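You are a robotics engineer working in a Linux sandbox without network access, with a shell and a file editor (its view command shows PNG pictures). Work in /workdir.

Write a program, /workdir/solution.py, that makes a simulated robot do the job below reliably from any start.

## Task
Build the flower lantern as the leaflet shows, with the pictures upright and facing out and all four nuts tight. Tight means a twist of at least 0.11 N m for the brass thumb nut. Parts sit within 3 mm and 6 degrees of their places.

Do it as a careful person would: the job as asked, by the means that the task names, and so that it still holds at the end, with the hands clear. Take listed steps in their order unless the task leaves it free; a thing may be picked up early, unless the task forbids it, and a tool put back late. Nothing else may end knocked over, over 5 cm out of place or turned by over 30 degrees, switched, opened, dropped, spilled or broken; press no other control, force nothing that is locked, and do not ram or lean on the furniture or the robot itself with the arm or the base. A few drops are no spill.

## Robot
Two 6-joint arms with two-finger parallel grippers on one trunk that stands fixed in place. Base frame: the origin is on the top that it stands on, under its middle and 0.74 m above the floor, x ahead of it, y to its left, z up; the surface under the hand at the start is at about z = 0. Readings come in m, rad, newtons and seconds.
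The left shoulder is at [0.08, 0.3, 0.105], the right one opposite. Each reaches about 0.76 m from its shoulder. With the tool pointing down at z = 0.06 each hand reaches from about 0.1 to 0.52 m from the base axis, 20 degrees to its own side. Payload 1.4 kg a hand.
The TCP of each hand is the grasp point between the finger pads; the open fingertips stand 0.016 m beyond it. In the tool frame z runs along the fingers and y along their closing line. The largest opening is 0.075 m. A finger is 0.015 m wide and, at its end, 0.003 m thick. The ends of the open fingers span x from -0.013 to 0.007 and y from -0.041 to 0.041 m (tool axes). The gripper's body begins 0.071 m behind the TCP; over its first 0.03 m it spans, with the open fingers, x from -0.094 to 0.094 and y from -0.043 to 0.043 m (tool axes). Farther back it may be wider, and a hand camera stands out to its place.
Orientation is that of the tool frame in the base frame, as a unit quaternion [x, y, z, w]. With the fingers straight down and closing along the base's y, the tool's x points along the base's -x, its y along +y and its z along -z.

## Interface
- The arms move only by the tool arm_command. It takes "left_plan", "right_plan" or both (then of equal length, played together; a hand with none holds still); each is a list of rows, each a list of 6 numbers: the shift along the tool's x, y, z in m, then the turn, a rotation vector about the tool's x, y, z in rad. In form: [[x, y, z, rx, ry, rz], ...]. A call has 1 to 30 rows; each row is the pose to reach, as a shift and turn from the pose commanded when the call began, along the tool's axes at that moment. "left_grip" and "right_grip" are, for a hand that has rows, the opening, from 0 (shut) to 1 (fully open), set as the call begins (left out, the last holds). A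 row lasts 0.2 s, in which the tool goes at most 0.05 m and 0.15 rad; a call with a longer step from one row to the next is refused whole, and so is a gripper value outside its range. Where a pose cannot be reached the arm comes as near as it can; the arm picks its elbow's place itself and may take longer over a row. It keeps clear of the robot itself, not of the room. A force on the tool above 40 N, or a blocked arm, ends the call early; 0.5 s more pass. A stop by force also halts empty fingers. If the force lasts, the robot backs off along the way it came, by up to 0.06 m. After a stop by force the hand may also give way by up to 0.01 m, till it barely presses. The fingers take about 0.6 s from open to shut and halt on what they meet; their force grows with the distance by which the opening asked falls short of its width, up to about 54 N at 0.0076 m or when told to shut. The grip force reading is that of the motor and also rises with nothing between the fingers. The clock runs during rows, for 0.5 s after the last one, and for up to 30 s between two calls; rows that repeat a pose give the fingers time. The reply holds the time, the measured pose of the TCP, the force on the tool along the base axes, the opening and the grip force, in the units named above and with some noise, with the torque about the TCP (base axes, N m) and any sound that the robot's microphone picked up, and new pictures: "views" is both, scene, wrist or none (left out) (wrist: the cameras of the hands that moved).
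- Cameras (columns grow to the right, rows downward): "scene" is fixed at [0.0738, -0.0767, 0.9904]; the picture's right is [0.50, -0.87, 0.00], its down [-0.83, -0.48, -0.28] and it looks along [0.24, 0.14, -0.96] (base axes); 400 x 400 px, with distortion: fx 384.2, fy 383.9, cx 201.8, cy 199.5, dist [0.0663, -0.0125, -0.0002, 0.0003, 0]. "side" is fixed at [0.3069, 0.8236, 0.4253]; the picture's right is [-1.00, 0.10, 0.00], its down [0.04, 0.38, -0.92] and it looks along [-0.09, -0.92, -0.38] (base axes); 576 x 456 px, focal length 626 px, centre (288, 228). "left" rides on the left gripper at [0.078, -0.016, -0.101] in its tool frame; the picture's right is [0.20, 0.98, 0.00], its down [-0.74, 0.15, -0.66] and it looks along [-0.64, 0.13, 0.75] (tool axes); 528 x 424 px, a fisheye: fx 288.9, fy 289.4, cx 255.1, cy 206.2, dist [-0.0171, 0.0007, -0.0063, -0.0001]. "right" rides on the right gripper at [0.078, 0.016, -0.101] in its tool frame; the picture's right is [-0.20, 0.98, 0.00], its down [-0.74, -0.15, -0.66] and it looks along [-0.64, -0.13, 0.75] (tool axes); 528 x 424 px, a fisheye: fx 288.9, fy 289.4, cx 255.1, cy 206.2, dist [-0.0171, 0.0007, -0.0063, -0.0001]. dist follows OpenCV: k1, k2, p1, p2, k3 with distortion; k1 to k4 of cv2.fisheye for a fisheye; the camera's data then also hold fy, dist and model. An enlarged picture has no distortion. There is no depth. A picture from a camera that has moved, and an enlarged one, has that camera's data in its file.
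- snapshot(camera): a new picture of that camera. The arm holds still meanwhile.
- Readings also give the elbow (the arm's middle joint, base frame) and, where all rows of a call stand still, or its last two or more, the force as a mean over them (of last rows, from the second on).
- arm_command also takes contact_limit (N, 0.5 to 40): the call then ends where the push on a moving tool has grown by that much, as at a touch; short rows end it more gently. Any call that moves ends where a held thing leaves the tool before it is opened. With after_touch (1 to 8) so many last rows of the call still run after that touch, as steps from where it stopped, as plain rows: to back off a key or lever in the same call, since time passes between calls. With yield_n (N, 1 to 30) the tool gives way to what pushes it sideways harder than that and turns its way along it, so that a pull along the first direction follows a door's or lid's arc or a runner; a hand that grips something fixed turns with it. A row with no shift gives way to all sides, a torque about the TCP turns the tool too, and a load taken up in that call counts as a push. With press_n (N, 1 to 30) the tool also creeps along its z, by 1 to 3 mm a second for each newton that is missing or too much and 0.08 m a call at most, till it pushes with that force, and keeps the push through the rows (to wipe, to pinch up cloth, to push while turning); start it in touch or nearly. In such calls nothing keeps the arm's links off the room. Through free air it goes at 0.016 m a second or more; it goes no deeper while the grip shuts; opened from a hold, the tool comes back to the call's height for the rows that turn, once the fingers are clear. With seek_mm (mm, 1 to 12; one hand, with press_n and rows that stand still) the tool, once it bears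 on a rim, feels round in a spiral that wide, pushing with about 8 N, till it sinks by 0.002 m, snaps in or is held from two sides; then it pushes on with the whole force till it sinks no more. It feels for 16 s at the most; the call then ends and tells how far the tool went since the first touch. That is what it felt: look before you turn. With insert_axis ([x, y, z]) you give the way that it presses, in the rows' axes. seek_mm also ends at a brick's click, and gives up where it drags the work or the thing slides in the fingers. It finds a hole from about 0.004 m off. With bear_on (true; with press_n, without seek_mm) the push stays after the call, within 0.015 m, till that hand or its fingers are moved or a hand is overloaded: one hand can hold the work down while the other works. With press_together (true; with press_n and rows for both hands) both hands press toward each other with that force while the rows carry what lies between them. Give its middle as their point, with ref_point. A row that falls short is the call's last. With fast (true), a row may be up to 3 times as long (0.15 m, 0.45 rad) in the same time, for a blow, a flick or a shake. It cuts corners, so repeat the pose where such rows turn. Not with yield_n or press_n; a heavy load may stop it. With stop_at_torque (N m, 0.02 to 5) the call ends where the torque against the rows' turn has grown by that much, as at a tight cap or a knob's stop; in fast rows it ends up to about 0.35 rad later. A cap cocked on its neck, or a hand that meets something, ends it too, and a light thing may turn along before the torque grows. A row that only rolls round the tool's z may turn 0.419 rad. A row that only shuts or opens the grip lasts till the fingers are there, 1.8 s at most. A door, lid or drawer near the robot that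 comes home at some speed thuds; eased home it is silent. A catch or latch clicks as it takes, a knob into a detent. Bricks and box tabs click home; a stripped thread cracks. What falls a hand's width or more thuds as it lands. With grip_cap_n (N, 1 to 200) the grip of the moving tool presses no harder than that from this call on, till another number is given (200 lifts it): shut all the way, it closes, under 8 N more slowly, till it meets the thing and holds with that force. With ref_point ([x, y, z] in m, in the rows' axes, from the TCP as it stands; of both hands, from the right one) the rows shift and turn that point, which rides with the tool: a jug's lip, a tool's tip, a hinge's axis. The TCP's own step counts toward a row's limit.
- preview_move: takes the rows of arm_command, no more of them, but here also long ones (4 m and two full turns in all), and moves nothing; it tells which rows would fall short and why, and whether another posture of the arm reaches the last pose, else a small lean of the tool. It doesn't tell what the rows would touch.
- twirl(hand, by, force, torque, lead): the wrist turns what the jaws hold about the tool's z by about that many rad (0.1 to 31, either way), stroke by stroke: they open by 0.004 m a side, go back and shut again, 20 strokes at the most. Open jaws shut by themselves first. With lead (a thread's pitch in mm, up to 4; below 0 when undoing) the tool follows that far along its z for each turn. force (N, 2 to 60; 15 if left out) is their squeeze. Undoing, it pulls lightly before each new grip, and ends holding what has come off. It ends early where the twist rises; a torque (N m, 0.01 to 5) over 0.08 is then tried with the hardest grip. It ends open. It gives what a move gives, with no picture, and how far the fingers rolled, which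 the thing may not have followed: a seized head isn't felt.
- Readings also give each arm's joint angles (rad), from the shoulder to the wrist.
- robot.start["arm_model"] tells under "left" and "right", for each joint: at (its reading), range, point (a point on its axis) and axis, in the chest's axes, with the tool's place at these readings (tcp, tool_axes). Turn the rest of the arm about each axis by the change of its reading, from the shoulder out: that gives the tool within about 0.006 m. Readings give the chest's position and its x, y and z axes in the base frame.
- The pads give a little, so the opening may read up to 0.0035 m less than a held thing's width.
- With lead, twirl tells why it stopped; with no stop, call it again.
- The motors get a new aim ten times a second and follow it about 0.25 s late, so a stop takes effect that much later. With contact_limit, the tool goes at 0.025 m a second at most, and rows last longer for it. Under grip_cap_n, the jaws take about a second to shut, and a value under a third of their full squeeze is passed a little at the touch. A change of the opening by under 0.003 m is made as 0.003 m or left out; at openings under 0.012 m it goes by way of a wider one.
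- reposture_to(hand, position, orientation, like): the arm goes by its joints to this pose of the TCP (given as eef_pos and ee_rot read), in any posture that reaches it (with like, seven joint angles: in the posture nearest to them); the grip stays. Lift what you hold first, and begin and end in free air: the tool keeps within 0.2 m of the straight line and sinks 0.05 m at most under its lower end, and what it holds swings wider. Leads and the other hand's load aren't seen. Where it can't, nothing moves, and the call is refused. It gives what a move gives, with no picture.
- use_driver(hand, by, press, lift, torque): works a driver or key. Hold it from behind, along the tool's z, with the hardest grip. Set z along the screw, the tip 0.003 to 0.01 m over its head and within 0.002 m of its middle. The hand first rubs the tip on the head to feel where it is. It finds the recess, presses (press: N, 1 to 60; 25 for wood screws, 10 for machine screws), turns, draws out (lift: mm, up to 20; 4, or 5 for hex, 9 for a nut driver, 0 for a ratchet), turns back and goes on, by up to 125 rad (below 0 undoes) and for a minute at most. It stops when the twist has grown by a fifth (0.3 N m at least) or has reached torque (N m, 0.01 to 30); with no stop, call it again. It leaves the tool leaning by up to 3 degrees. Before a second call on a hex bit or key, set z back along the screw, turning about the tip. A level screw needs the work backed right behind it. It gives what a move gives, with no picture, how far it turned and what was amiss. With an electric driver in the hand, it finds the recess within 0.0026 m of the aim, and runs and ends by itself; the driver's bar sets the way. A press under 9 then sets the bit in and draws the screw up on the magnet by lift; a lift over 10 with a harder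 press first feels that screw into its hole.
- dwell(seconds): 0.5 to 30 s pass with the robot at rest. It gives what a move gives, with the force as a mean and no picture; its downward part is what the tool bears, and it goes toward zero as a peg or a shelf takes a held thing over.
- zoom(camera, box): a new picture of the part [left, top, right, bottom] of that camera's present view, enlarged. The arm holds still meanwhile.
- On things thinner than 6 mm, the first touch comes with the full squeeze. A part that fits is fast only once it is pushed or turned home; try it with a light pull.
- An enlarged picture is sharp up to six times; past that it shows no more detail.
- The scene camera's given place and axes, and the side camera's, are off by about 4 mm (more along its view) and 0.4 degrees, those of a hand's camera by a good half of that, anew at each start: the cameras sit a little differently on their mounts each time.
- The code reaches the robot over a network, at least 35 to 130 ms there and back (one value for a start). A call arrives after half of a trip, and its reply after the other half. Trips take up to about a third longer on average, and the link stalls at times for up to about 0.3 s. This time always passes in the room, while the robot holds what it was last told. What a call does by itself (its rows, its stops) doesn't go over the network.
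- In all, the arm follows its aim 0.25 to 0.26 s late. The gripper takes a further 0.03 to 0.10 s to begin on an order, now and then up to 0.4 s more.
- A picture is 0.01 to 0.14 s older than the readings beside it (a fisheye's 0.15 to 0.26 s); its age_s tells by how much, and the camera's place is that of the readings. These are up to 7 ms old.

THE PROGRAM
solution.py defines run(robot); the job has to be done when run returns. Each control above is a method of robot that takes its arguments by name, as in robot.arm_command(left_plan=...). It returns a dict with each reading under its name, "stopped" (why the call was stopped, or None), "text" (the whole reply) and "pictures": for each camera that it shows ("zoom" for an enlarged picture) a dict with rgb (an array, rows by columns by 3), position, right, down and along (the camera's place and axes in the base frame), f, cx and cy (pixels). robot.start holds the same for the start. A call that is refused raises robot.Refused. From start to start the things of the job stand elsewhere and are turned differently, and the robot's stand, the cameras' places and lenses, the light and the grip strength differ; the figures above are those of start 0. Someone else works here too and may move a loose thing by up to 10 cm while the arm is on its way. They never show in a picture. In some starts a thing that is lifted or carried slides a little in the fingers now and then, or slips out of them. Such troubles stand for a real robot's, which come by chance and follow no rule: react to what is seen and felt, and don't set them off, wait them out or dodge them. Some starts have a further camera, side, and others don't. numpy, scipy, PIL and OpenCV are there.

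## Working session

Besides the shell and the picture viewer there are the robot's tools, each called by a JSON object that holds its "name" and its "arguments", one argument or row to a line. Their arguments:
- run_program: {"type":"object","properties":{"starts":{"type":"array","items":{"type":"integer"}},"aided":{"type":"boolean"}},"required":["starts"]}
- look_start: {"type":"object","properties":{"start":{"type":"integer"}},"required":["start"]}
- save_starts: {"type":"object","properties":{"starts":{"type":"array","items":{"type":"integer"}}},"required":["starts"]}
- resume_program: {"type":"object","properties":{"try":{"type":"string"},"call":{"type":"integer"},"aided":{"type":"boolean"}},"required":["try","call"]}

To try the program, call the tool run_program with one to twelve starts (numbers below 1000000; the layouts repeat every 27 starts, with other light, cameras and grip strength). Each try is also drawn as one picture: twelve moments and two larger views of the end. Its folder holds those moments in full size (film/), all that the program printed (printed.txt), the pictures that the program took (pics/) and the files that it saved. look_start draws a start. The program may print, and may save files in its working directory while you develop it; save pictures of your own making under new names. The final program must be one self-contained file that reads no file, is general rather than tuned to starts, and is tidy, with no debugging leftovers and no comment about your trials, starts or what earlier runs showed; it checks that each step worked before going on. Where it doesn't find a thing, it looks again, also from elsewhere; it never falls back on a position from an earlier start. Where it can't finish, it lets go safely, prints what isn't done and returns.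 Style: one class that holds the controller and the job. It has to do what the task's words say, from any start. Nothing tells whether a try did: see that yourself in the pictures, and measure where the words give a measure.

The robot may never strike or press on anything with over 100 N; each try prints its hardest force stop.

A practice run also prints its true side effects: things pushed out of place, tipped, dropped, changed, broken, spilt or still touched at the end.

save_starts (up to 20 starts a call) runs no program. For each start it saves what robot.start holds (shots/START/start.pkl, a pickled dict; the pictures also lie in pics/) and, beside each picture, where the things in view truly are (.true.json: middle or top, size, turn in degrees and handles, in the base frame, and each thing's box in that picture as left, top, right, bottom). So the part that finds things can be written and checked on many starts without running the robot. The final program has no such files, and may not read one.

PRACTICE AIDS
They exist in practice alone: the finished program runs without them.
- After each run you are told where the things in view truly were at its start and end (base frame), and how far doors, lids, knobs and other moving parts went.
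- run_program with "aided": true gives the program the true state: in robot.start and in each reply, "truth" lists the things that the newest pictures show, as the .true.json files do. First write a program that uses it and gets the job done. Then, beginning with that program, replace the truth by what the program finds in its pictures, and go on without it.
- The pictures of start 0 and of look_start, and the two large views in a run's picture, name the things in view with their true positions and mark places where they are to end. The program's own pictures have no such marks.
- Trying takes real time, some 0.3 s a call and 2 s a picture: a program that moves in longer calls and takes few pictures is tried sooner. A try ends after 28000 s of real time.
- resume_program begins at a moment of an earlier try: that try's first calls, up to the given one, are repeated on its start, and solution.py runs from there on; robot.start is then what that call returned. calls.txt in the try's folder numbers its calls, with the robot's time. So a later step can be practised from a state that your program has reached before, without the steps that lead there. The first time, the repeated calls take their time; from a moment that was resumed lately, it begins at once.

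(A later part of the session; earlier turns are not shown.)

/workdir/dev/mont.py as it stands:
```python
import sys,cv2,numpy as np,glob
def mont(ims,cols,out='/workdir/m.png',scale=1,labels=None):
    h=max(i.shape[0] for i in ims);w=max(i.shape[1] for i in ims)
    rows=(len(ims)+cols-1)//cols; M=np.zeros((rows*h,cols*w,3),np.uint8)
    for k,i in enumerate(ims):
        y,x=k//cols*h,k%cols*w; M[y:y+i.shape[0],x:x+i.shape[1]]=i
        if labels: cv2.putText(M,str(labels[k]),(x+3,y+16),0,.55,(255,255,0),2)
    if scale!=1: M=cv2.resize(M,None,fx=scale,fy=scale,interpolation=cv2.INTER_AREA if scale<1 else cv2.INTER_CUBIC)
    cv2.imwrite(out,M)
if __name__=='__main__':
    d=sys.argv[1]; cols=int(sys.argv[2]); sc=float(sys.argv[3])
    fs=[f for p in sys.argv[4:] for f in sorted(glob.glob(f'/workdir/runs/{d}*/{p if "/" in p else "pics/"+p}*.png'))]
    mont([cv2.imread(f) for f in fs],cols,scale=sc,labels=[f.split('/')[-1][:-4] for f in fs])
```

```bash
cd /workdir/runs; grep "==\|TROUBLE\|FOUND\|STOPPED\|SURVEYED\|RELOCATED" 037_start175/log.txt | sed -n '12,200p' | grep -i "nut\|roof\|TROUBLE\|SURVEY\|STEER" | cut -c1-150; for s in 186 176 188 157; do echo "## $s"; grep -B3 -A12 TROUBLE 037_start$s/log.txt | grep "==\|TROUBLE\|FOUND\|STOPPED\|SURVEYED\|RELOCATED" | cut -c1-150; done
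```

```text
[28 36s 118r] FOUND nut[ 306 -271    9]t0 T[-1.  10.3 -0. ] tilt 0.0/0
[28 36s 121r] FOUND nut[ 287 -324    9]t0 T[-1.  10.5  0. ] tilt 0.0/0
[28 36s 123r] FOUND nut[ 146 -414    0]t0 T[-0.7 11.5 -0. ] tilt 0.0/0
[50 94s 188r] FOUND nut[ 487 -513    9]t0 T[-1.2 10.1 -0.1] tilt 0.0/0
[50 94s 188r] SURVEYED lost: []
[259 332s 733r] == STEER panel right at [ 376.32 -215.59   31.08] lean 0 cost 4.7 turn 170 [ 7.79  8.02]
[397 481s 1149r] == STEER frame right at [ 426.05 -224.75  126.82] lean 5 cost 0.2 turn 0 [-55.23  14.11]
[419 502s 1209r] == INSTALL nut right at [ 146.3  -414.46   -0.01] lean 5 cost 3.4
[422 506s 1215r] RELOCATED True nut[ 146 -415    0]t0 T[-0.7 10.6  0.1] tilt 0.0/0
[503 642s 1625r] == INSTALL nut right at [ 286.98 -324.47    9.01] lean 10 cost 2.5
[506 648s 1635r] RELOCATED False nut[ 272 -326   18]t90 T[-27.8 -44.8   2.1] tilt 90.0/0
[506 648s 1635r] TROUBLE the nut is not where it was advance:1934 install:1626 take:1419
[523 668s 1662r] FOUND nut[ 261 -419    9]t0 T[-1.5 10.4  0. ] tilt 0.0/0
[523 668s 1662r] SURVEYED lost: []
[523 668s 1663r] == INSTALL nut right at [ 260.53 -418.63    9.  ] lean 10 cost 2.5
[526 673s 1670r] RELOCATED True nut[ 260 -419    9]t0 T[-1.6 10.2  0.1] tilt 0.0/0
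[615 803s 2002r] == INSTALL nut right at [ 305.97 -270.68    9.98] lean -10 cost 3.9
[619 815s 2016r] RELOCATED False nut[ 306 -271    9]t0 T[-1.  10.3  0. ] tilt 0.0/0
[619 815s 2016r] TROUBLE the nut is not where it was advance:1934 install:1626 take:1419
[627 829s 2032r] FOUND nut[ 306 -271    9]t0 T[-0.7 10.2 -0. ] tilt 0.0/0
[627 829s 2032r] SURVEYED lost: []
[627 829s 2034r] == STEER frame right at [ 368.95 -211.04  126.77] lean 5 cost 0.2 turn 0 [ 11.65  10.69]
[646 849s 2099r] == INSTALL nut right at [ 306.28 -270.83   10.  ] lean -15 cost 4.8
[649 856s 2107r] RELOCATED False nut[ 306 -271    9]t0 T[-0.7 10.2  0. ] tilt 0.0/0
[649 856s 2107r] TROUBLE the nut is not where it was advance:1934 install:1626 take:1419
[657 871s 2125r] FOUND nut[ 306 -271    9]t0 T[-0.9  9.9  0. ] tilt 0.0/0
[657 871s 2125r] SURVEYED lost: []
[657 871s 2128r] == STEER frame right at [ 371.35 -211.28  127.03] lean 5 cost 0.2 turn 0 [  7.28  13.12]
[675 890s 2192r] == INSTALL nut right at [ 305.08 -270.81   10.08] lean -15 cost 5.6
[678 897s 2199r] RELOCATED False nut[ 306 -271    9]t0 T[-0.9  9.9  0. ] tilt 0.0/0
[678 897s 2199r] TROUBLE the nut is not where it was advance:1934 install:1626 take:1419
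[686 911s 2218r] FOUND nut[ 306 -271    9]t0 T[-0.9 10.   0. ] tilt 0.0/0
[686 911s 2218r] SURVEYED lost: []
[686 911s 2220r] == STEER frame right at [ 371.33 -210.45  126.97] lean 5 cost 0.2 turn 0 [  7.34  13.08]
[706 932s 2291r] == INSTALL nut right at [ 306.1  -271.02   10.  ] lean -5 cost 5.7
[709 941s 2300r] RELOCATED False nut[ 306 -271    9]t0 T[-0.9 10.   0. ] tilt 0.0/0
[709 941s 2300r] TROUBLE the nut is not where it was advance:1934 install:1626 take:1419
[717 955s 2318r] FOUND nut[ 306 -271    9]t0 T[-0.9 10.   0. ] tilt 0.0/0
[717 955s 2318r] SURVEYED lost: []
[717 955s 2321r] == INSTALL nut right at [ 307.04 -270.75   10.07] lean -5 cost 5.7
[720 964s 2332r] RELOCATED True nut[ 306 -271    9]t0 T[-1.1 10.   0.1] tilt 0.0/0
[791 1091s 2607r] == INSTALL nut right at [ 486.83 -512.93    8.92] lean 20 cost 2.6
[794 1096s 2615r] RELOCATED True nut[ 487 -513    9]t0 T[-1.1 10.1  0. ] tilt 0.0/0
[888 1240s 2935r] == INSTALL roof right at [ 263.34 -583.47    1.91] lean 10 cost 0.7
[891 1246s 2941r] RELOCATED True roof[ 261 -575    5]t9 T[-0.7 10.2  0.2] tilt 9.1/9
[891 1246s 2941r] TROUBLE the roof lies otherwise than it seemed advance:1934 install:1626 take:1422
[892 1249s 2943r] == INSTALL roof right at [ 261.33 -574.57    5.15] lean 10 cost 0.7
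[895 1252s 2948r] RELOCATED True roof[ 261 -575    5]t9 T[-0.9 10.1  0.2] tilt 9.1/9
## 186
[778 1002s 2459r] RELOCATED False nut[ 485 -174   18]t90 T[  1.2 -59.7   2.1] tilt 90.0/0
[778 1002s 2459r] TROUBLE the nut is not where it was advance:1934 install:1626 take:1419
[810 1044s 2524r] SURVEYED lost: ['nut']
[810 1044s 2524r] TROUBLE no nut can be brought to its place advance:1938
## 176
[438 573s 1311r] STOPPED arm_command stopped in row 3 (right hand): the held thing left the tool; the commanded pose is now the measured one
[439 574s 1312r] TROUBLE the frame is not in the fingers advance:1934 install:1627 lift:1452 check_hold:1366
[448 584s 1325r] FOUND frame[ 430 -411   18]t0 T[-1.2 -1.2 -0.2] tilt 0.1/0
[448 584s 1325r] SURVEYED lost: []
[448 584s 1325r] == INSTALL frame right at [ 429.82 -411.21   17.83] lean 10 cost 1.2
[778 1093s 2562r] RELOCATED False nut[ 326 -225   18]t90 T[-48.9 -89.5   2.1] tilt 90.0/0
[778 1093s 2562r] TROUBLE the nut is not where it was advance:1934 install:1626 take:1419
[786 1108s 2579r] FOUND nut[ 364 -137    9]t0 T[-4.  -1.5 -0. ] tilt 0.0/0
[786 1108s 2579r] SURVEYED lost: []
[786 1108s 2580r] == STEER frame right at [ 429.54 -254.43  126.91] lean 5 cost 0.2 turn 0 [-66.59 -23.77]
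## 188
[464 585s 1347r] RELOCATED True nut[ 187 -484    0]t0 T[-2.3  1.6  0.2] tilt 0.0/0
[464 585s 1347r] TROUBLE the nut lies otherwise than it seemed advance:1923 set_aside:1515 take:1422
[465 589s 1351r] == INSTALL nut right at [ 186.72 -484.39    0.22] lean 15 cost 2.4
## 157
[547 705s 1694r] RELOCATED False nut[258 -86  18]t90 T[  2.9  64.2   2.1] tilt 90.0/180
[547 705s 1694r] TROUBLE the nut is not where it was advance:1923 set_aside:1515 take:1419
[555 716s 1708r] FOUND nut[ 254 -141   23]t180 T[-1.5  2.4 -0. ] tilt 180.0/180
[555 716s 1708r] SURVEYED lost: []
```

```bash
cd /workdir/dev; cat p3_look.py p4_plan.py
```

```text
    # ------------------------------------------------------------------ looking

    def zoom(self, lens, points):
        """An enlarged picture that shows some points, as far as the camera sees them; or None."""
        pixels = self.project(lens, points)
        low, high = np.clip(pixels.min(0) - 4, 0, lens.size), np.clip(pixels.max(0) + 4, 0, lens.size)
        if (high - low).min() < 6:
            return None
        side = np.clip((high - low).max(), lens.size.max() / 6, 330)
        corner = np.clip((low + high - side) / 2, 0.5, lens.size - side - 0.5)
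        reply = self.robot.zoom(camera=lens.camera, box=[*corner.tolist(), *(corner + side).tolist()])
        return self.make_view(lens.camera, reply["pictures"]["zoom"])

    def look(self, arm, *subjects):
        """Pictures from a hand's camera: a wide one that places it on the grid, and one of each set of points."""
        time.sleep(0.25)
        lens = arm.lens
        lens.pose = self.eye(arm)
        spots = place(self.mat, MAT_SPOTS)
        pixels = self.project(lens, spots)
        spots = spots[((pixels > [60, 0]) & (pixels < lens.size - [60, 100])).all(1)]
        spots = spots[~self.hidden(lens.pose[:3, 3], spots, self.blockers() + self.hand_blockers(arm))]
        spots = spots[np.argsort(np.linalg.norm(spots - lens.pose[:3, 3], axis=1))[:120]]
        wide = self.zoom(lens, spots) if len(spots) > 5 else None
        views = [view for view in [wide] + [self.zoom(lens, points) for points in subjects] if view]
        if not views:
            return []
        arm.looks += 1
        arm.mount = nudge(arm.mount, gap(arm.mount, inverse(arm.read) @ views[0].read) / arm.looks)
        self.set_reading(arm, views[0].read @ inverse(arm.mount))
        if wide:
            wide.pose, prior = self.eye(arm), self.eye_cov(arm) + spread(0.1 * MM, 0.03 * DEG)
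            fit = self.fit_grid(wide, prior)
            if fit:
                self.anchor(arm, wide, fit, prior)
        for view in views:
            view.pose, view.hand = self.eye(arm), self.hand_blockers(arm)
        return views

    def anchor(self, arm, view, fit, prior):
        """Settles which lines of the grid a camera sees, and learns from that where it is.

        Where the arm's model leaves a doubt, the green has to end at the mat's outline.
        """
        def outline_met(at):
            view.pose = at
            inside, outside, beyond = [place(self.mat, [MAT_EDGES[:, :3] + MAT_EDGES[:, 6:9] * out * MM]) for out in (-5, 5, 15)]
            return np.sum(self.paint(view, green, inside) * self.paint(view, ~green, outside)
                          - self.paint(view, green, outside) - self.paint(view, green, beyond))

        poses = [pose(self.mat[:3, :2] @ cells * PITCH) @ fit.pose for cells in itertools.product(range(-4, 5), repeat=2)]
        steps, green = np.array([gap(view.pose, at) for at in poses]), self.is_green(view.rgb)
        misses = (steps @ inverse(prior + inverse(fit.information + np.eye(6))) * steps).sum(1)
        best, second = np.argsort(misses)[:2]
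        if misses[second] < 4 * misses[best] + 60:
            scores = np.array([outline_met(at) for at in poses]) - 0.1 * misses
            second, best = np.argsort(scores)[-2:]
            if scores[best] < scores[second] + 6:
                return
        if misses[best] > 25:
            arm.cov[PLAY, PLAY] += np.eye(6) * (0.3 * DEG) ** 2
        self.learn(arm, poses[best], fit.information)
        arm.anchors, arm.green = arm.anchors + 1, np.median(view.rgb[green], axis=0)

    def blockers(self, *skip):
        """The solids of the things, which may hide something from a camera."""
        held = {id(arm.held): self.held_pose(arm) for arm in self.arms.values() if arm.held}
        return [(held.get(id(thing), thing.pose), planes, 0.5 * MM) for thing in self.things
                if thing.state != "lost" and not any(thing is other for other in skip) for planes in thing.shape.solids]

    def hand_blockers(self, arm):
        return [(self.tool(arm), planes, 1.5 * MM) for planes in gripper_shape(arm.side, round(arm.opening / MM)).solids[:5]]

    def vantages(self, arm, points, weights):
        """Poses from which a hand's camera looks at some points, and for each which of them it shows well."""
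        count, radial = 1500, points - FOOT * [1, arm.side, 1]
        pick = self.rng.choice(len(points), size=count, p=weights / weights.sum())
        tools = leaning([0, 0, 0], np.arctan2(radial[pick, 1], radial[pick, 0]) + self.rng.normal(0, 0.9, count),
                        self.rng.uniform(-0.1, 0.6, count)) @ spin(0, self.rng.uniform(-0.25, 0.25, count))
        tools[:, :3, 3] = points[pick] - np.einsum("nij,nj->ni", tools[:, :3, :3], arm.mount[:3, 3] + np.outer(
            self.rng.uniform(0.17, 0.4, count), unit(np.array([-0.33, 0, 0.94]))))
        cloud, tools = self.obstacles(), tools[self.slack(arm, self.aim(arm, tools)) > 0.07]
        clear = (tool for tool in tools if self.hand_clearance(arm, tool[None], cloud) > 0.025)
        tools, shown = np.array(list(itertools.islice(clear, 150))), []
        for arm.lens.pose in tools @ arm.mount if len(tools) else []:
            pixels, sight = self.project(arm.lens, points), arm.lens.pose[:3, 3] - points
            shown.append(((pixels > [105, 10]) & (pixels < [415, 215])).all(1) * np.clip(
                (0.55 - np.linalg.norm(sight, axis=1)) / 0.15, 0, 1) * (unit(sight)[:, 2] > 0.45))
        return tools, np.reshape(shown, (len(tools), len(points)))

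    def scan(self, arm, tool, shown):
        """Takes a hand to a vantage and keeps its picture of the table for the search for parts."""
        self.travel(arm, tool, None if arm.held else FULL_OPENING)
        spots = place(self.mat, TABLE_SPOTS)
        anchors, views = arm.anchors, self.look(arm, np.r_[spots[shown > 0], spots[shown > 0] + 0.09 * Z])
        if views and (arm.anchors > anchors or anchors >= ANCHORS):
            self.keep(views[-1], arm.green)
            self.unseen *= 1 - 0.6 * shown * ~self.hidden(self.eye(arm)[:3, 3], spots + 0.01 * Z, self.blockers())

    def calibrate(self, arm):
        """Learns an arm's errors from views of the mat out of postures that differ widely."""
        on_mat = (abs(TABLE_SPOTS[:, :2]) < MAT_HALF - 0.02).all(1)
        tools, shown = self.vantages(arm, place(self.mat, TABLE_SPOTS), 1.0 * on_mat)
        angles, grid, novelty = self.aim(arm, tools), np.minimum(shown @ on_mat / 70, 1) ** 2, np.full(len(tools), 2.0)
        for _ in range(2 * ANCHORS):
            novelty *= self.slack(arm, self.aim(arm, tools)) > 0.02
            index = np.argmax(grid * novelty * np.sqrt(shown @ (self.unseen * (on_mat + 0.3))))
            self.scan(arm, tools[index], shown[index])
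            if arm.anchors >= ANCHORS:
                return
            novelty = np.minimum(novelty, np.linalg.norm((angles - angles[index]) * [2, 1, 1, 2, 2, 1], axis=1))
        raise Trouble(f"the {arm.name} camera cannot be placed on the mat's grid")

    def explore(self):
        """Looks where the table has been seen the least, with the hand that sees the most of that."""
        options = []
        for arm in self.arms.values():
            tools, shown = self.vantages(arm, place(self.mat, TABLE_SPOTS), self.unseen)
            gains = shown @ self.unseen * (2 if arm is self.working else 1)
            options += [(gains[i], arm.name, tools[i], shown[i]) for i in np.argsort(gains)[-1:]]
        _, name, tool, shown = max(options, key=lambda option: option[0])
        known = self.arms[name].anchors >= ANCHORS
        self.call_up(self.arms[name])
        if known:
            self.scan(self.arms[name], tool, shown)

    def rise(self, arm):
        """Lifts a hand straight out of whatever it is among, and what it holds over the lantern's rods."""
        at = self.tool(arm)
        height = MAT_TOP + ROD_TOP + 0.008 - self.held_pose(arm)[2, 3] if arm.held else min(0.03, 0.17 - at[2, 3])
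        lifted = self.reachable(arm, [pose(Z * max(height, 0.0) * share) @ at for share in (1, 0.95, 0.9, 0.7, 0.4, 0)])
        high = leaning([*at[:2, 3], max(0.23, lifted[2, 3] + 0.03 * bool(arm.held))], np.arctan2(-at[1, 0], -at[0, 0]), 27 * DEG)
        way = np.r_[line(at, lifted, 0.01), line(lifted, high, 0.03)]
        self.follow(arm, self.aim(arm, way) + arm.bias, hold=0)

    # ------------------------------------------------------------------ planning

    def loose(self, kind):
        return [thing for thing in self.things if thing.kind == kind and thing.state == "loose"]

    def placed(self, kind=None):
        return [thing for thing in self.things if thing.state == "placed" and kind in (None, thing.kind)]

    def free_seats(self, kind):
        """Where the missing parts of a kind belong, in the frame of the lantern's base."""
        top = POCKET_FLOOR + POST_H
        first = dict(candle=pose(Z * RECESS_FLOOR), post=pose([SPAN / 2, SPAN / 2, POCKET_FLOOR]),
                     panel=pose([0, -SPAN / 2, PLATE]), frame=pose(Z * top),
                     nut=pose([SPAN / 2, SPAN / 2, top + FRAME_T]), roof=pose(Z * (top + FRAME_T - LIP_H)))[kind]
        return np.array([seat for seat in spin(2, np.arange(COUNTS[kind]) * np.pi / 2) @ first
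                         if all(np.linalg.norm((seat - part.seat)[:3, 3]) > 0.01 for part in self.placed(kind))])

    def free_spots(self, thing):
        """Some poses for setting a thing down, each in many turns: where it is, and the roomiest places on the mat."""
        radius = np.linalg.norm(thing.shape.corners[:, :2], axis=1).max()
        spots = place(self.mat, MAT_SPOTS[(abs(MAT_SPOTS[:, :2]) < MAT_HALF - radius - 0.015).all(1)])
        room = np.minimum(KDTree(self.obstacles([thing])[:, :2]).query(spots[:, :2])[0] - radius, 0.06)
        picks = [np.r_[thing.pose[:2, 3], self.floor(thing.pose[:3, 3])]]
        for spot in spots[np.argsort(0.05 * spots[:, 0] - room)][:np.sum(room > 0.02)]:
            if len(picks) < 20 and np.linalg.norm(spot - picks, axis=1).min() > 0.035:
                picks.append(spot)
        return np.concatenate([pose(spot) @ spin(2, np.arange(0, 360, 15) * DEG) for spot in picks])

    @staticmethod
    def above(arm, tools, height, lean=2.0):
        """Poses over some others, the fingertips straight up, the hand leaning outward as the wrist needs it."""
        tips = tools[..., :3, 3] + tools[..., :3, 2] * FINGER_END
        outward = unit((tips - FOOT * [1, arm.side, 1]) * [1, 1, 0])
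        leans = Rotation.from_rotvec(np.cross(outward, Z).reshape(-1, 3) * lean * height).as_matrix()
        raised = tools.copy()
        raised[..., :3, :3] = leans.reshape(*tips.shape, 3) @ tools[..., :3, :3]
        raised[..., :3, 3] = tips + Z * height - raised[..., :3, 2] * FINGER_END
        return raised

    def reachable(self, arm, tools):
        """The first of some poses that an arm reaches with ease, or else the one that it reaches best."""
        return tools[np.argmax(np.minimum(self.slack(arm, self.aim(arm, np.array(tools))), 0.02))]

    def strain(self, arm, tools, rise=0.0, drop=0.0):
        """A cost for coming down to poses: low where the joints are well within their ranges and no step has just failed."""
        q = self.aim(arm, np.array([tools, self.above(arm, pose(Z * drop) @ tools, rise)]))
        slack = self.slack(arm, q).min(0)
        cost = 0.06 / (abs(slack) + 0.02) + 0.25 * abs(q[0, ..., 5]) + 0.4 * (not arm.anchors)
        cost = cost + sum(np.exp(-((q[0] - failed) ** 2).sum(-1) / 0.15) for failed in arm.shunned)
        return np.where(slack > 0.025, cost, np.inf)

    def crowding(self, arm, tool, top, cloud, width):
        """A cost for how near an open hand comes to things between two poses."""
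        room = self.hand_clearance(arm, np.r_[[tool], line(tool, top, 0.012)], cloud, width)
        return max(0.0, 0.006 / room - 0.75) if room > 0.002 else np.inf

    def plan(self, thing, starts, ends, drop, grasps, costs, start_costs=0.0, end_costs=0.0):
        """The best way to bring a thing from one of some like poses to one of some others; or None."""
        how, options = HANDLING[thing.kind], []
        for arm in self.arms.values():
            take = self.strain(arm, starts @ grasps[:, None], how.rise) + start_costs
            give = self.strain(arm, ends @ grasps[:, None], drop=drop) + end_costs
            total = costs[:, None, None] + take[:, :, None] + give[:, None]
            options += [(total[g, s, e], arm.name, g, s, e) for g, s, e in np.argwhere(np.isfinite(total))]
        cloud, best = self.obstacles([thing]), None

        @functools.lru_cache(maxsize=None)
        def crowding(name, g, index, giving):
            arm, tool = self.arms[name], (ends if giving else starts)[index] @ grasps[g]
            if giving:
                return self.crowding(arm, tool, pose(Z * drop) @ tool, cloud, how.width + ROOM)
            return self.crowding(arm, tool, self.above(arm, tool, how.rise), cloud, how.gape)

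        for cost, name, g, s, e in sorted(options):
            if best and cost >= best.cost:
                break
            for index, giving in ((s, False), (e, True)):
                cost += crowding(name, g, index, giving) if np.isfinite(cost) else 0
            if cost < (best.cost if best else np.inf):
                best = Record(cost=cost, thing=thing, arm=self.arms[name], grasp=grasps[g], start=starts[s], end=ends[e])
        return best

    def seatings(self, kind):
        """All poses in which a part of a kind fits into a free seat."""
        return (self.base.pose @ self.free_seats(kind)[:, None] @ HANDLING[kind].turns).reshape(-1, 4, 4)

    def plan_seating(self, thing):
        """The best way to bring a thing that stands upright to a seat; or None."""
        how, ends = HANDLING[thing.kind], self.seatings(thing.kind)
        starts = thing.pose @ how.turns
        plan = self.plan(thing, starts, ends, how.drop, how.grasps, how.costs)
        if thing.kind == "nut" and (not plan or plan.cost > 3.5):
            askew = [pose(Z * (NUT_MIDDLE + MM), X * angle * DEG) @ pose(-Z * NUT_MIDDLE) for angle in (0, 7, -7, 14, -14)]
            plan = self.plan(thing, np.concatenate([starts @ tilt for tilt in askew]), ends, how.drop, how.grasps, how.costs,
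                             np.repeat([0, 0.7, 0.7, 1.6, 1.6], len(starts)))
        return plan

    def plan_relay(self, thing):
        """The best way to move a thing that stands upright to a place from which it can be brought to a seat; or None."""
        how, spots, ends = HANDLING[thing.kind], self.free_spots(thing)[24:], self.seatings(thing.kind)
        next_time = np.min([self.strain(arm, spots @ how.grasps[:, None], how.rise)
                            + self.strain(arm, ends @ how.grasps[:, None], drop=how.drop).min(1, keepdims=True)
                            for arm in self.arms.values()], axis=(0, 1))
        return self.plan(thing, thing.pose @ how.turns, spots, 0.03, how.grasps, how.costs, end_costs=next_time)

    def plan_seating_held(self, arm):
        """The best seat for the part that a hand holds, as it now lies in the fingers; or None."""
        how, cloud, ends = HANDLING[arm.held.kind], self.obstacles(), self.seatings(arm.held.kind)
        tools = ends @ inverse(arm.in_hand)
        costs = self.strain(arm, tools, drop=how.drop - 0.004)
        for i in np.flatnonzero(np.isfinite(costs)):
            costs[i] += self.crowding(arm, tools[i], pose(Z * how.drop) @ tools[i], cloud, how.width + ROOM)
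        return Record(cost=costs.min(), thing=arm.held, arm=arm, end=ends[costs.argmin()]) if np.isfinite(costs.min()) else None

    def plan_tipping(self, thing):
        """The best way to tip a thing a quarter turn toward upright, or else to lay it where that can be done; or None.

        The hand leans one way as it takes the thing and the other way as it lets go.
        """
        def grasps(tilt, leans):
            return inverse(resting(kind, tilt)) @ np.array([
                grasp((way.along + 0.0025 * (lean < -20), 0), heading * DEG, lean * DEG, way.tips) for heading, lean in leans])

        kind, cloud = thing.kind, self.obstacles([thing])
        how, way, lying = HANDLING[kind], TIPPING[kind], resting(kind, np.pi / 2)
        tipping, plain = [(0, -32), (180, 47)], list(itertools.product((0, 180), range(-20, 35, 10)))
        tilt = np.pi if tilt_of(thing.pose) > 135 * DEG else np.pi / 2
        either_end = np.array([np.eye(4), pose(Z * POST_H, X * np.pi)])
        starts = thing.pose @ (how.turns if tilt == np.pi else either_end[:2 if kind == "post" else 1])
        spots = self.free_spots(thing)
        next_time = np.full(len(spots), np.inf)
        for arm, held in itertools.product(self.arms.values(), grasps(np.pi / 2, tipping)):
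            costs, hand = self.strain(arm, spots @ lying @ held, how.rise), gripper_shape(arm.side, round(how.gape / MM) + 10)
            for i in np.flatnonzero(costs < np.minimum(next_time, 2.5)):
                at = spots[i:i + 1] @ lying
                if self.clearance([(hand, at @ held), (thing.shape, at)], cloud, floor=False) > 0.012:
                    next_time[i] = costs[i]
        tipped = pose(Z * 0.002 * (kind != "post")) @ spots @ resting(kind, tilt - way.angle)
        return (self.plan(thing, starts, tipped, 0.03, grasps(tilt, tipping), np.zeros(2), end_costs=np.minimum(next_time, 5) * (tilt == np.pi))
                or self.plan(thing, starts, spots @ resting(kind, tilt), 0.03, grasps(tilt, plain), np.zeros(len(plain)), end_costs=next_time))

    @staticmethod
    def overreach(points):
        """How far some points lie beyond the range in which an arm turns the lantern's nuts with ease."""
        feet = np.array([FOOT[:2] * [1, side] for side in HANDS.values()])
        return np.maximum(np.linalg.norm(points[..., None, :2] - feet, axis=-1).min(-1) - EASY_REACH, 0)

    def roomy_spot(self, part, turning):
        """Where to draw the lantern: away from a part and toward an arm, by a free way, with room to turn it if asked.

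        Nuts count for less than the other things, since they give way.
        """
        def room(skip):
            cloud = KDTree(place(inverse(self.base.pose), self.obstacles([self.base, *self.placed(), *skip]))[:, :2])
            on_way = cloud.query(np.linspace(0, shifts[:, :2], 5), p=np.inf)[0] - BASE / 2
            at_end = cloud.query(shifts[:, :2])[0] - BASE / np.sqrt(2) if turning else on_way[-1]
            return np.minimum(at_end, on_way.min(0) + max(ROOM - on_way[0, 0], 0))

        shifts = np.array(list(itertools.product(*[np.arange(-14, 15) * 0.005] * 2, [0])))
        centres = place(level(self.base.pose), shifts)
        on_mat = (MAT_HALF - BASE / 2 - abs(place(inverse(self.mat), centres)[:, :2])).min(1)
        others = np.array([thing.pose[:3, 3] for thing in self.loose("nut") * turning + [part]])
        apart = np.minimum(np.linalg.norm(centres[:, None] - others, axis=2), 0.15).min(1)
        return centres[np.argmax(5 * np.minimum(np.minimum(room(self.loose("nut")), on_mat), ROOM) + np.minimum(room([]), 0.008)
                                 + 0.3 * apart - 0.2 * self.overreach(centres) - 0.04 * np.linalg.norm(shifts, axis=1))]

    def plan_steering(self, part):
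        """How best to move the lantern, by a part of it, so that it suits the next part; or None.

        For a panel it is also turned, till its empty sides can be reached.
        """
        middle, turning = self.base.pose[:3, 3], part.kind == "panel"
        centre = self.roomy_spot(part, turning)
        if not turning and np.linalg.norm(centre - middle) < 0.012:
            return None
        half = 20 * turning
        bases = pose(centre) @ spin(2, np.arange(-half, half + 1) * 10 * DEG) @ pose(-middle) @ self.base.pose
        costs = 0.02 * abs(np.arange(-half, half + 1))
        if turning:
            how = HANDLING["panel"]
            tools = bases[:, None, None] @ self.free_seats("panel")[:, None] @ how.grasps
            seating = np.min([(self.strain(arm, tools, drop=how.drop) + self.strain(arm, part.pose @ how.grasps, how.rise)
                               + how.costs).min(2) for arm in self.arms.values()], axis=0)
            costs = costs + np.minimum(seating, seating.min() + 4).sum(1)
        best = None
        for handle, arm in itertools.product(self.placed("frame") or self.placed("panel") or self.placed("post"), self.arms.values()):
            how, cloud = HANDLING[handle.kind], self.obstacles([handle])
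            grasps = (how.turns[:, None] @ how.grasps).reshape(-1, 4, 4)
            strain = self.strain(arm, bases[:, None] @ handle.on_base @ grasps, how.rise)
            strain[half] = np.maximum(strain[half], self.strain(arm, handle.pose @ grasps, how.rise))
            worst = np.r_[np.maximum.accumulate(strain[half::-1])[:0:-1], np.maximum.accumulate(strain[half:])]
            total = costs[:, None] + 0.4 * (worst + np.tile(how.costs, len(how.turns))) + 1.5 * (not arm.anchors)
            for g in np.argsort(total.min(0)):
                end, tool = np.argmin(total[:, g]), handle.pose @ grasps[g]
                if total[end, g] >= (best.cost if best else np.inf):
                    break
                cost = total[end, g] + self.crowding(arm, tool, self.above(arm, tool, how.rise), cloud, how.gape)
                if cost < (best.cost if best else np.inf):
                    best = Record(cost=cost, thing=handle, arm=arm, grasp=grasps[g], start=handle.pose,
                                  bases=bases[np.linspace(half, end, abs(end - half) + 1).round().astype(int)])
        return best

    def plan_stroke(self, arm, axis):
        """The clockwise turn of the tool round a nut on its rod that runs it down the fastest; or None.

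        Its rows are spaced so that no joint moves fast enough to take the fingers off the nut's axis.
        """
        radial, best = axis - FOOT * [1, arm.side, 1], None
        headings = np.arctan2(radial[1], radial[0]) + np.arange(120, -121, -2.5) * DEG
        for lean in range(0, 34, 3):
            tools = pose(axis) @ spin(2, headings) @ grasp((0, 0), 0, lean * DEG, 0.0045)
            q = self.aim(arm, tools)
            lengths = (abs(np.gradient(q, axis=0)) / STROKE_STEPS).max(1)
            runs, count = ndimage.label((self.slack(arm, q) > 0.035) & (lengths < 0.3))
            for inside in (np.flatnonzero(runs == run + 1) for run in range(count)):
                angle, reached = headings[inside[0]] - headings[inside[-1]], np.cumsum(lengths[inside])
                pace = angle / (reached[-1] + 6)
                if angle > 60 * DEG and (not best or pace > best.pace):
                    rows = np.searchsorted(reached, np.linspace(reached[0], reached[-1], int(reached[-1]) + 2))
                    best = Record(arm=arm, pace=pace, angle=angle, tools=tools[inside[rows]])
        return best
```

```bash
cd /workdir/runs; awk -F'[][ ]' '$2>=615 && $2<=620' 037_start175/log.txt | cut -c1-150; awk -F'[][ ]' '$2>=775 && $2<=835' 037_start186/log.txt | grep -v "grid\|explored" | cut -c1-150; cd ../dev; cat dm.py | head -30; ls ../runs/037_start175/dbg | awk '$1>="0612" && $1<"0722"' | tr '\n' ' '
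```

```text
[615 803s 2000r] STATE saved {'arm_command': 1584, 'snapshot': 2, 'zoom': 210} cpu 112
[615 803s 2002r] == INSTALL nut right at [ 305.97 -270.68    9.98] lean -10 cost 3.9
[619 815s 2016r]    grid right [ 0.36  0.11  0.03]mm [-0.13 -0.09 -0.  ]deg 1.0 sd [ 0.25  0.14  0.25]
[619 815s 2016r]    fit nut loose [ 0.  0.  0.]mm [ 0.  0.  0.]deg share 0.0 0
[619 815s 2016r]    fit nut loose [ 0.  0.  0.]mm [ 0.  0.  0.]deg share 0.0 0
[619 815s 2016r]    fit nut loose [ 0.  0.  0.]mm [ 0.  0.  0.]deg share 0.0 0
[619 815s 2016r]    fit nut loose [ 0.  0.  0.]mm [ 0.  0.  0.]deg share 0.0 0
[619 815s 2016r]    fit nut loose [ 0.  0.  0.]mm [ 0.  0.  0.]deg share 0.0 0
[619 815s 2016r]    fit nut loose [ 0.  0.  0.]mm [ 0.  0.  0.]deg share 0.0 0
[619 815s 2016r]    fit nut loose [ 0.  0.  0.]mm [ 0.  0.  0.]deg share 0.0 0
[619 815s 2016r]    fit nut loose [ 0.  0.  0.]mm [ 0.  0.  0.]deg share 0.0 0
[619 815s 2016r]    fit nut loose [ 0.  0.  0.]mm [ 0.  0.  0.]deg share 0.0 0
[619 815s 2016r]    fit nut loose [ 0.  0.  0.]mm [ 0.  0.  0.]deg share 0.0 0
[619 815s 2016r] RELOCATED False nut[ 306 -271    9]t0 T[-1.  10.3  0. ] tilt 0.0/0
[619 815s 2016r] TROUBLE the nut is not where it was advance:1934 install:1626 take:1419
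[620 819s 2019r] STATE saved {'arm_command': 1596, 'snapshot': 2, 'zoom': 212} cpu 118
[775 998s 2451r] STATE saved {'arm_command': 1996, 'snapshot': 2, 'zoom': 247} cpu 116
[775 998s 2452r] == INSTALL nut right at [ 478.77 -177.39    9.  ] lean 15 cost 2.8
[778 1002s 2458r]    fit nut loose [-1.63  0.95  0.01]mm [-0. -0. -0.]deg share 0.1 164
[778 1002s 2458r]    fit nut loose [ 0.64  6.52  0.01]mm [ 0.  0.  0.]deg share 0.12 216
[778 1002s 2459r]    fit nut loose [-2.91  2.63 -0.  ]mm [ 0.    0.    7.84]deg share 0.19 208
[778 1002s 2459r]    fit nut loose [ 1.67  7.29  0.01]mm [ 0.  -0.  -1.2]deg share 0.1 216
[778 1002s 2459r]    fit nut loose [-2.13  1.78  0.01]mm [ 0.   -0.   -5.69]deg share 0.17 210
[778 1002s 2459r]    fit nut loose [-1.43  1.77  0.  ]mm [ 0.    0.   -8.92]deg share 0.08 186
[778 1002s 2459r]    fit nut loose [-1.98  2.99 -0.  ]mm [ 0.    0.   -5.99]deg share 0.21 202
[778 1002s 2459r]    fit nut loose [-0.74  2.09  0.01]mm [ 0.   -0.   -9.51]deg share 0.2 168
[778 1002s 2459r]    fit nut loose [-2.33  3.64  0.01]mm [-0.   -0.    4.87]deg share 0.2 182
[778 1002s 2459r]    fit nut loose [ 0.66  3.86  0.01]mm [-0.   -0.   13.66]deg share 0.08 124
[778 1002s 2459r] RELOCATED False nut[ 485 -174   18]t90 T[  1.2 -59.7   2.1] tilt 90.0/0
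[778 1002s 2459r] TROUBLE the nut is not where it was advance:1934 install:1626 take:1419
[779 1005s 2462r] STATE saved {'arm_command': 2002, 'snapshot': 2, 'zoom': 249} cpu 117
[810 1044s 2524r] SURVEYED lost: ['nut']
[810 1044s 2524r] STATE saved {'arm_command': 2031, 'snapshot': 2, 'zoom': 267} cpu 129
[810 1044s 2524r] TROUBLE no nut can be brought to its place advance:1938
[811 1047s 2526r] STATE saved {'arm_command': 2033, 'snapshot': 2, 'zoom': 267} cpu 129
[821 1057s 2543r]    fit nut lost [-2.42 -0.36 -0.01]mm [-0. -0.  0.]deg share 0.77 159
[821 1057s 2543r]    fit nut lost [ 0.04  1.31  0.  ]mm [-0.  0. -0.]deg share 0.5 204
[821 1057s 2543r]    fit nut lost [ 2.6   8.38  0.02]mm [  0.    -0.   -21.99]deg share 0.46 199
[821 1057s 2543r]    fit nut lost [ 5.24  5.85  0.02]mm [-0.    0.   -3.06]deg share 0.53 153
[821 1057s 2543r]    fit nut lost [ 0.91 -2.27 -0.  ]mm [  0.    -0.   -31.64]deg share 0.51 158
[821 1057s 2543r] FOUND nut[ 479 -121    9]t0 T[ 2.  -6.7 -0. ] tilt 0.0/0
[821 1057s 2543r] SURVEYED lost: []
[821 1057s 2544r] STATE saved {'arm_command': 2040, 'snapshot': 2, 'zoom': 272} cpu 134
[821 1057s 2544r] == INSTALL nut right at [ 478.97 -120.66    8.99] lean 15 cost 3.0
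[824 1064s 2551r]    fit nut loose [-0.34 -0.12  0.07]mm [-0.01 -0.01  0.  ]deg share 0.81 164
[824 1064s 2551r]    fit nut loose [-0.25 -0.24 -0.02]mm [-0. -0. -0.]deg share 0.38 214
[824 1064s 2551r]    fit nut loose [-1.53  0.07  0.01]mm [ 0.   -0.    4.35]deg share 0.29 206
[824 1064s 2551r]    fit nut loose [-3.18 -0.76  0.01]mm [ 0.   -0.   -2.52]deg share 0.3 124
[824 1064s 2551r]    fit nut loose [ 2.3  1.  -0. ]mm [  0.    0.   23.5]deg share 0.38 168
[824 1064s 2552r]    fit nut loose [-0.89 -0.02 -0.  ]mm [ 0.    0.   -1.68]deg share 0.41 168
[824 1064s 2552r]    fit nut loose [-1.18 -0.26  0.03]mm [ 0.   -0.   -2.15]deg share 0.31 194
[824 1064s 2552r]    fit nut loose [-0.02  0.21 -0.  ]mm [-0.    0.   -6.48]deg share 0.3 124
[824 1064s 2552r]    fit nut loose [-2.79  0.58  0.  ]mm [ 0.    0.    7.86]deg share 0.29 210
[824 1064s 2552r]    fit nut loose [-1.9   0.55  0.02]mm [-0.   -0.    4.28]deg share 0.39 216
[824 1064s 2552r] RELOCATED True nut[ 479 -121    9]t0 T[ 1.6 -6.8  0.1] tilt 0.0/0
[831 1071s 2565r]    fit nut loose [-0.08  0.03  0.11]mm [-0.13  0.05  0.  ]deg share 0.92 114
[831 1071s 2565r] TOOK nut opening 0.0168 [-0.39 -0.04 -1.25]mm [ 0.12 -0.14 -0.03]deg
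[831 1071s 2565r]    GRIPPED T[ 1.7 -6.5  0.2] tilt 0.4/0
[835 1076s 2576r]    fit frame placed [-0.56  0.34 -0.12]mm [-0.01 -0.    0.19]deg share 0.89 99
[835 1076s 2576r]    fit base loose [-0.05  0.13  0.02]mm [ 0.03  0.01 -0.19]deg share 0.76 51
[835 1076s 2576r]    fit nut held [-0.02  0.01  0.02]mm [ 0.01 -0.04  0.  ]deg share 0.88 112
[835 1076s 2577r]    fit nut held [-0.14 -0.02  0.11]mm [ 0.01 -0.03  0.  ]deg share 0.86 114
[835 1076s 2577r]    HELD [ 0.01  0.02 -0.04]mm [ 0.   -0.04 -0.  ]deg T[ 2.1 -6.8 -0.4] tilt 0.3/0
[835 1076s 2577r]    REL nut [ 1.17 -2.7  21.68]mm [-0.15 -0.25 -0.72]deg F [-3.4 -1.3 -1.4]
import sys,glob,cv2
from mont import mont
d=glob.glob(f'/workdir/runs/{sys.argv[1]}')[0]; cols=int(sys.argv[2]); sc=float(sys.argv[3]); fs=[]
for a in sys.argv[4:]:
    lo,hi=(a.split('-')+[a])[:2]
    for n in range(int(lo),int(hi)+1): fs+=(glob.glob(f'{d}/dbg/{n:04d}.jpg') or sorted(glob.glob(f'{d}/pics/{n:03d}_*.png')))[:1]
mont([cv2.imread(f) for f in fs],cols,scale=sc,labels=[f.split('/')[-1][:-4] for f in fs]); print(len(fs))
0618.jpg 0619.jpg 0629.jpg 0630.jpg 0636.jpg 0637.jpg 0645.jpg 0646.jpg 0648.jpg 0649.jpg 0659.jpg 0660.jpg 0665.jpg 0666.jpg 0674.jpg 0675.jpg 0677.jpg 0678.jpg 0688.jpg 0689.jpg 0696.jpg 0697.jpg 0705.jpg 0706.jpg 0708.jpg 0709.jpg 0719.jpg 0720.jpg 
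```

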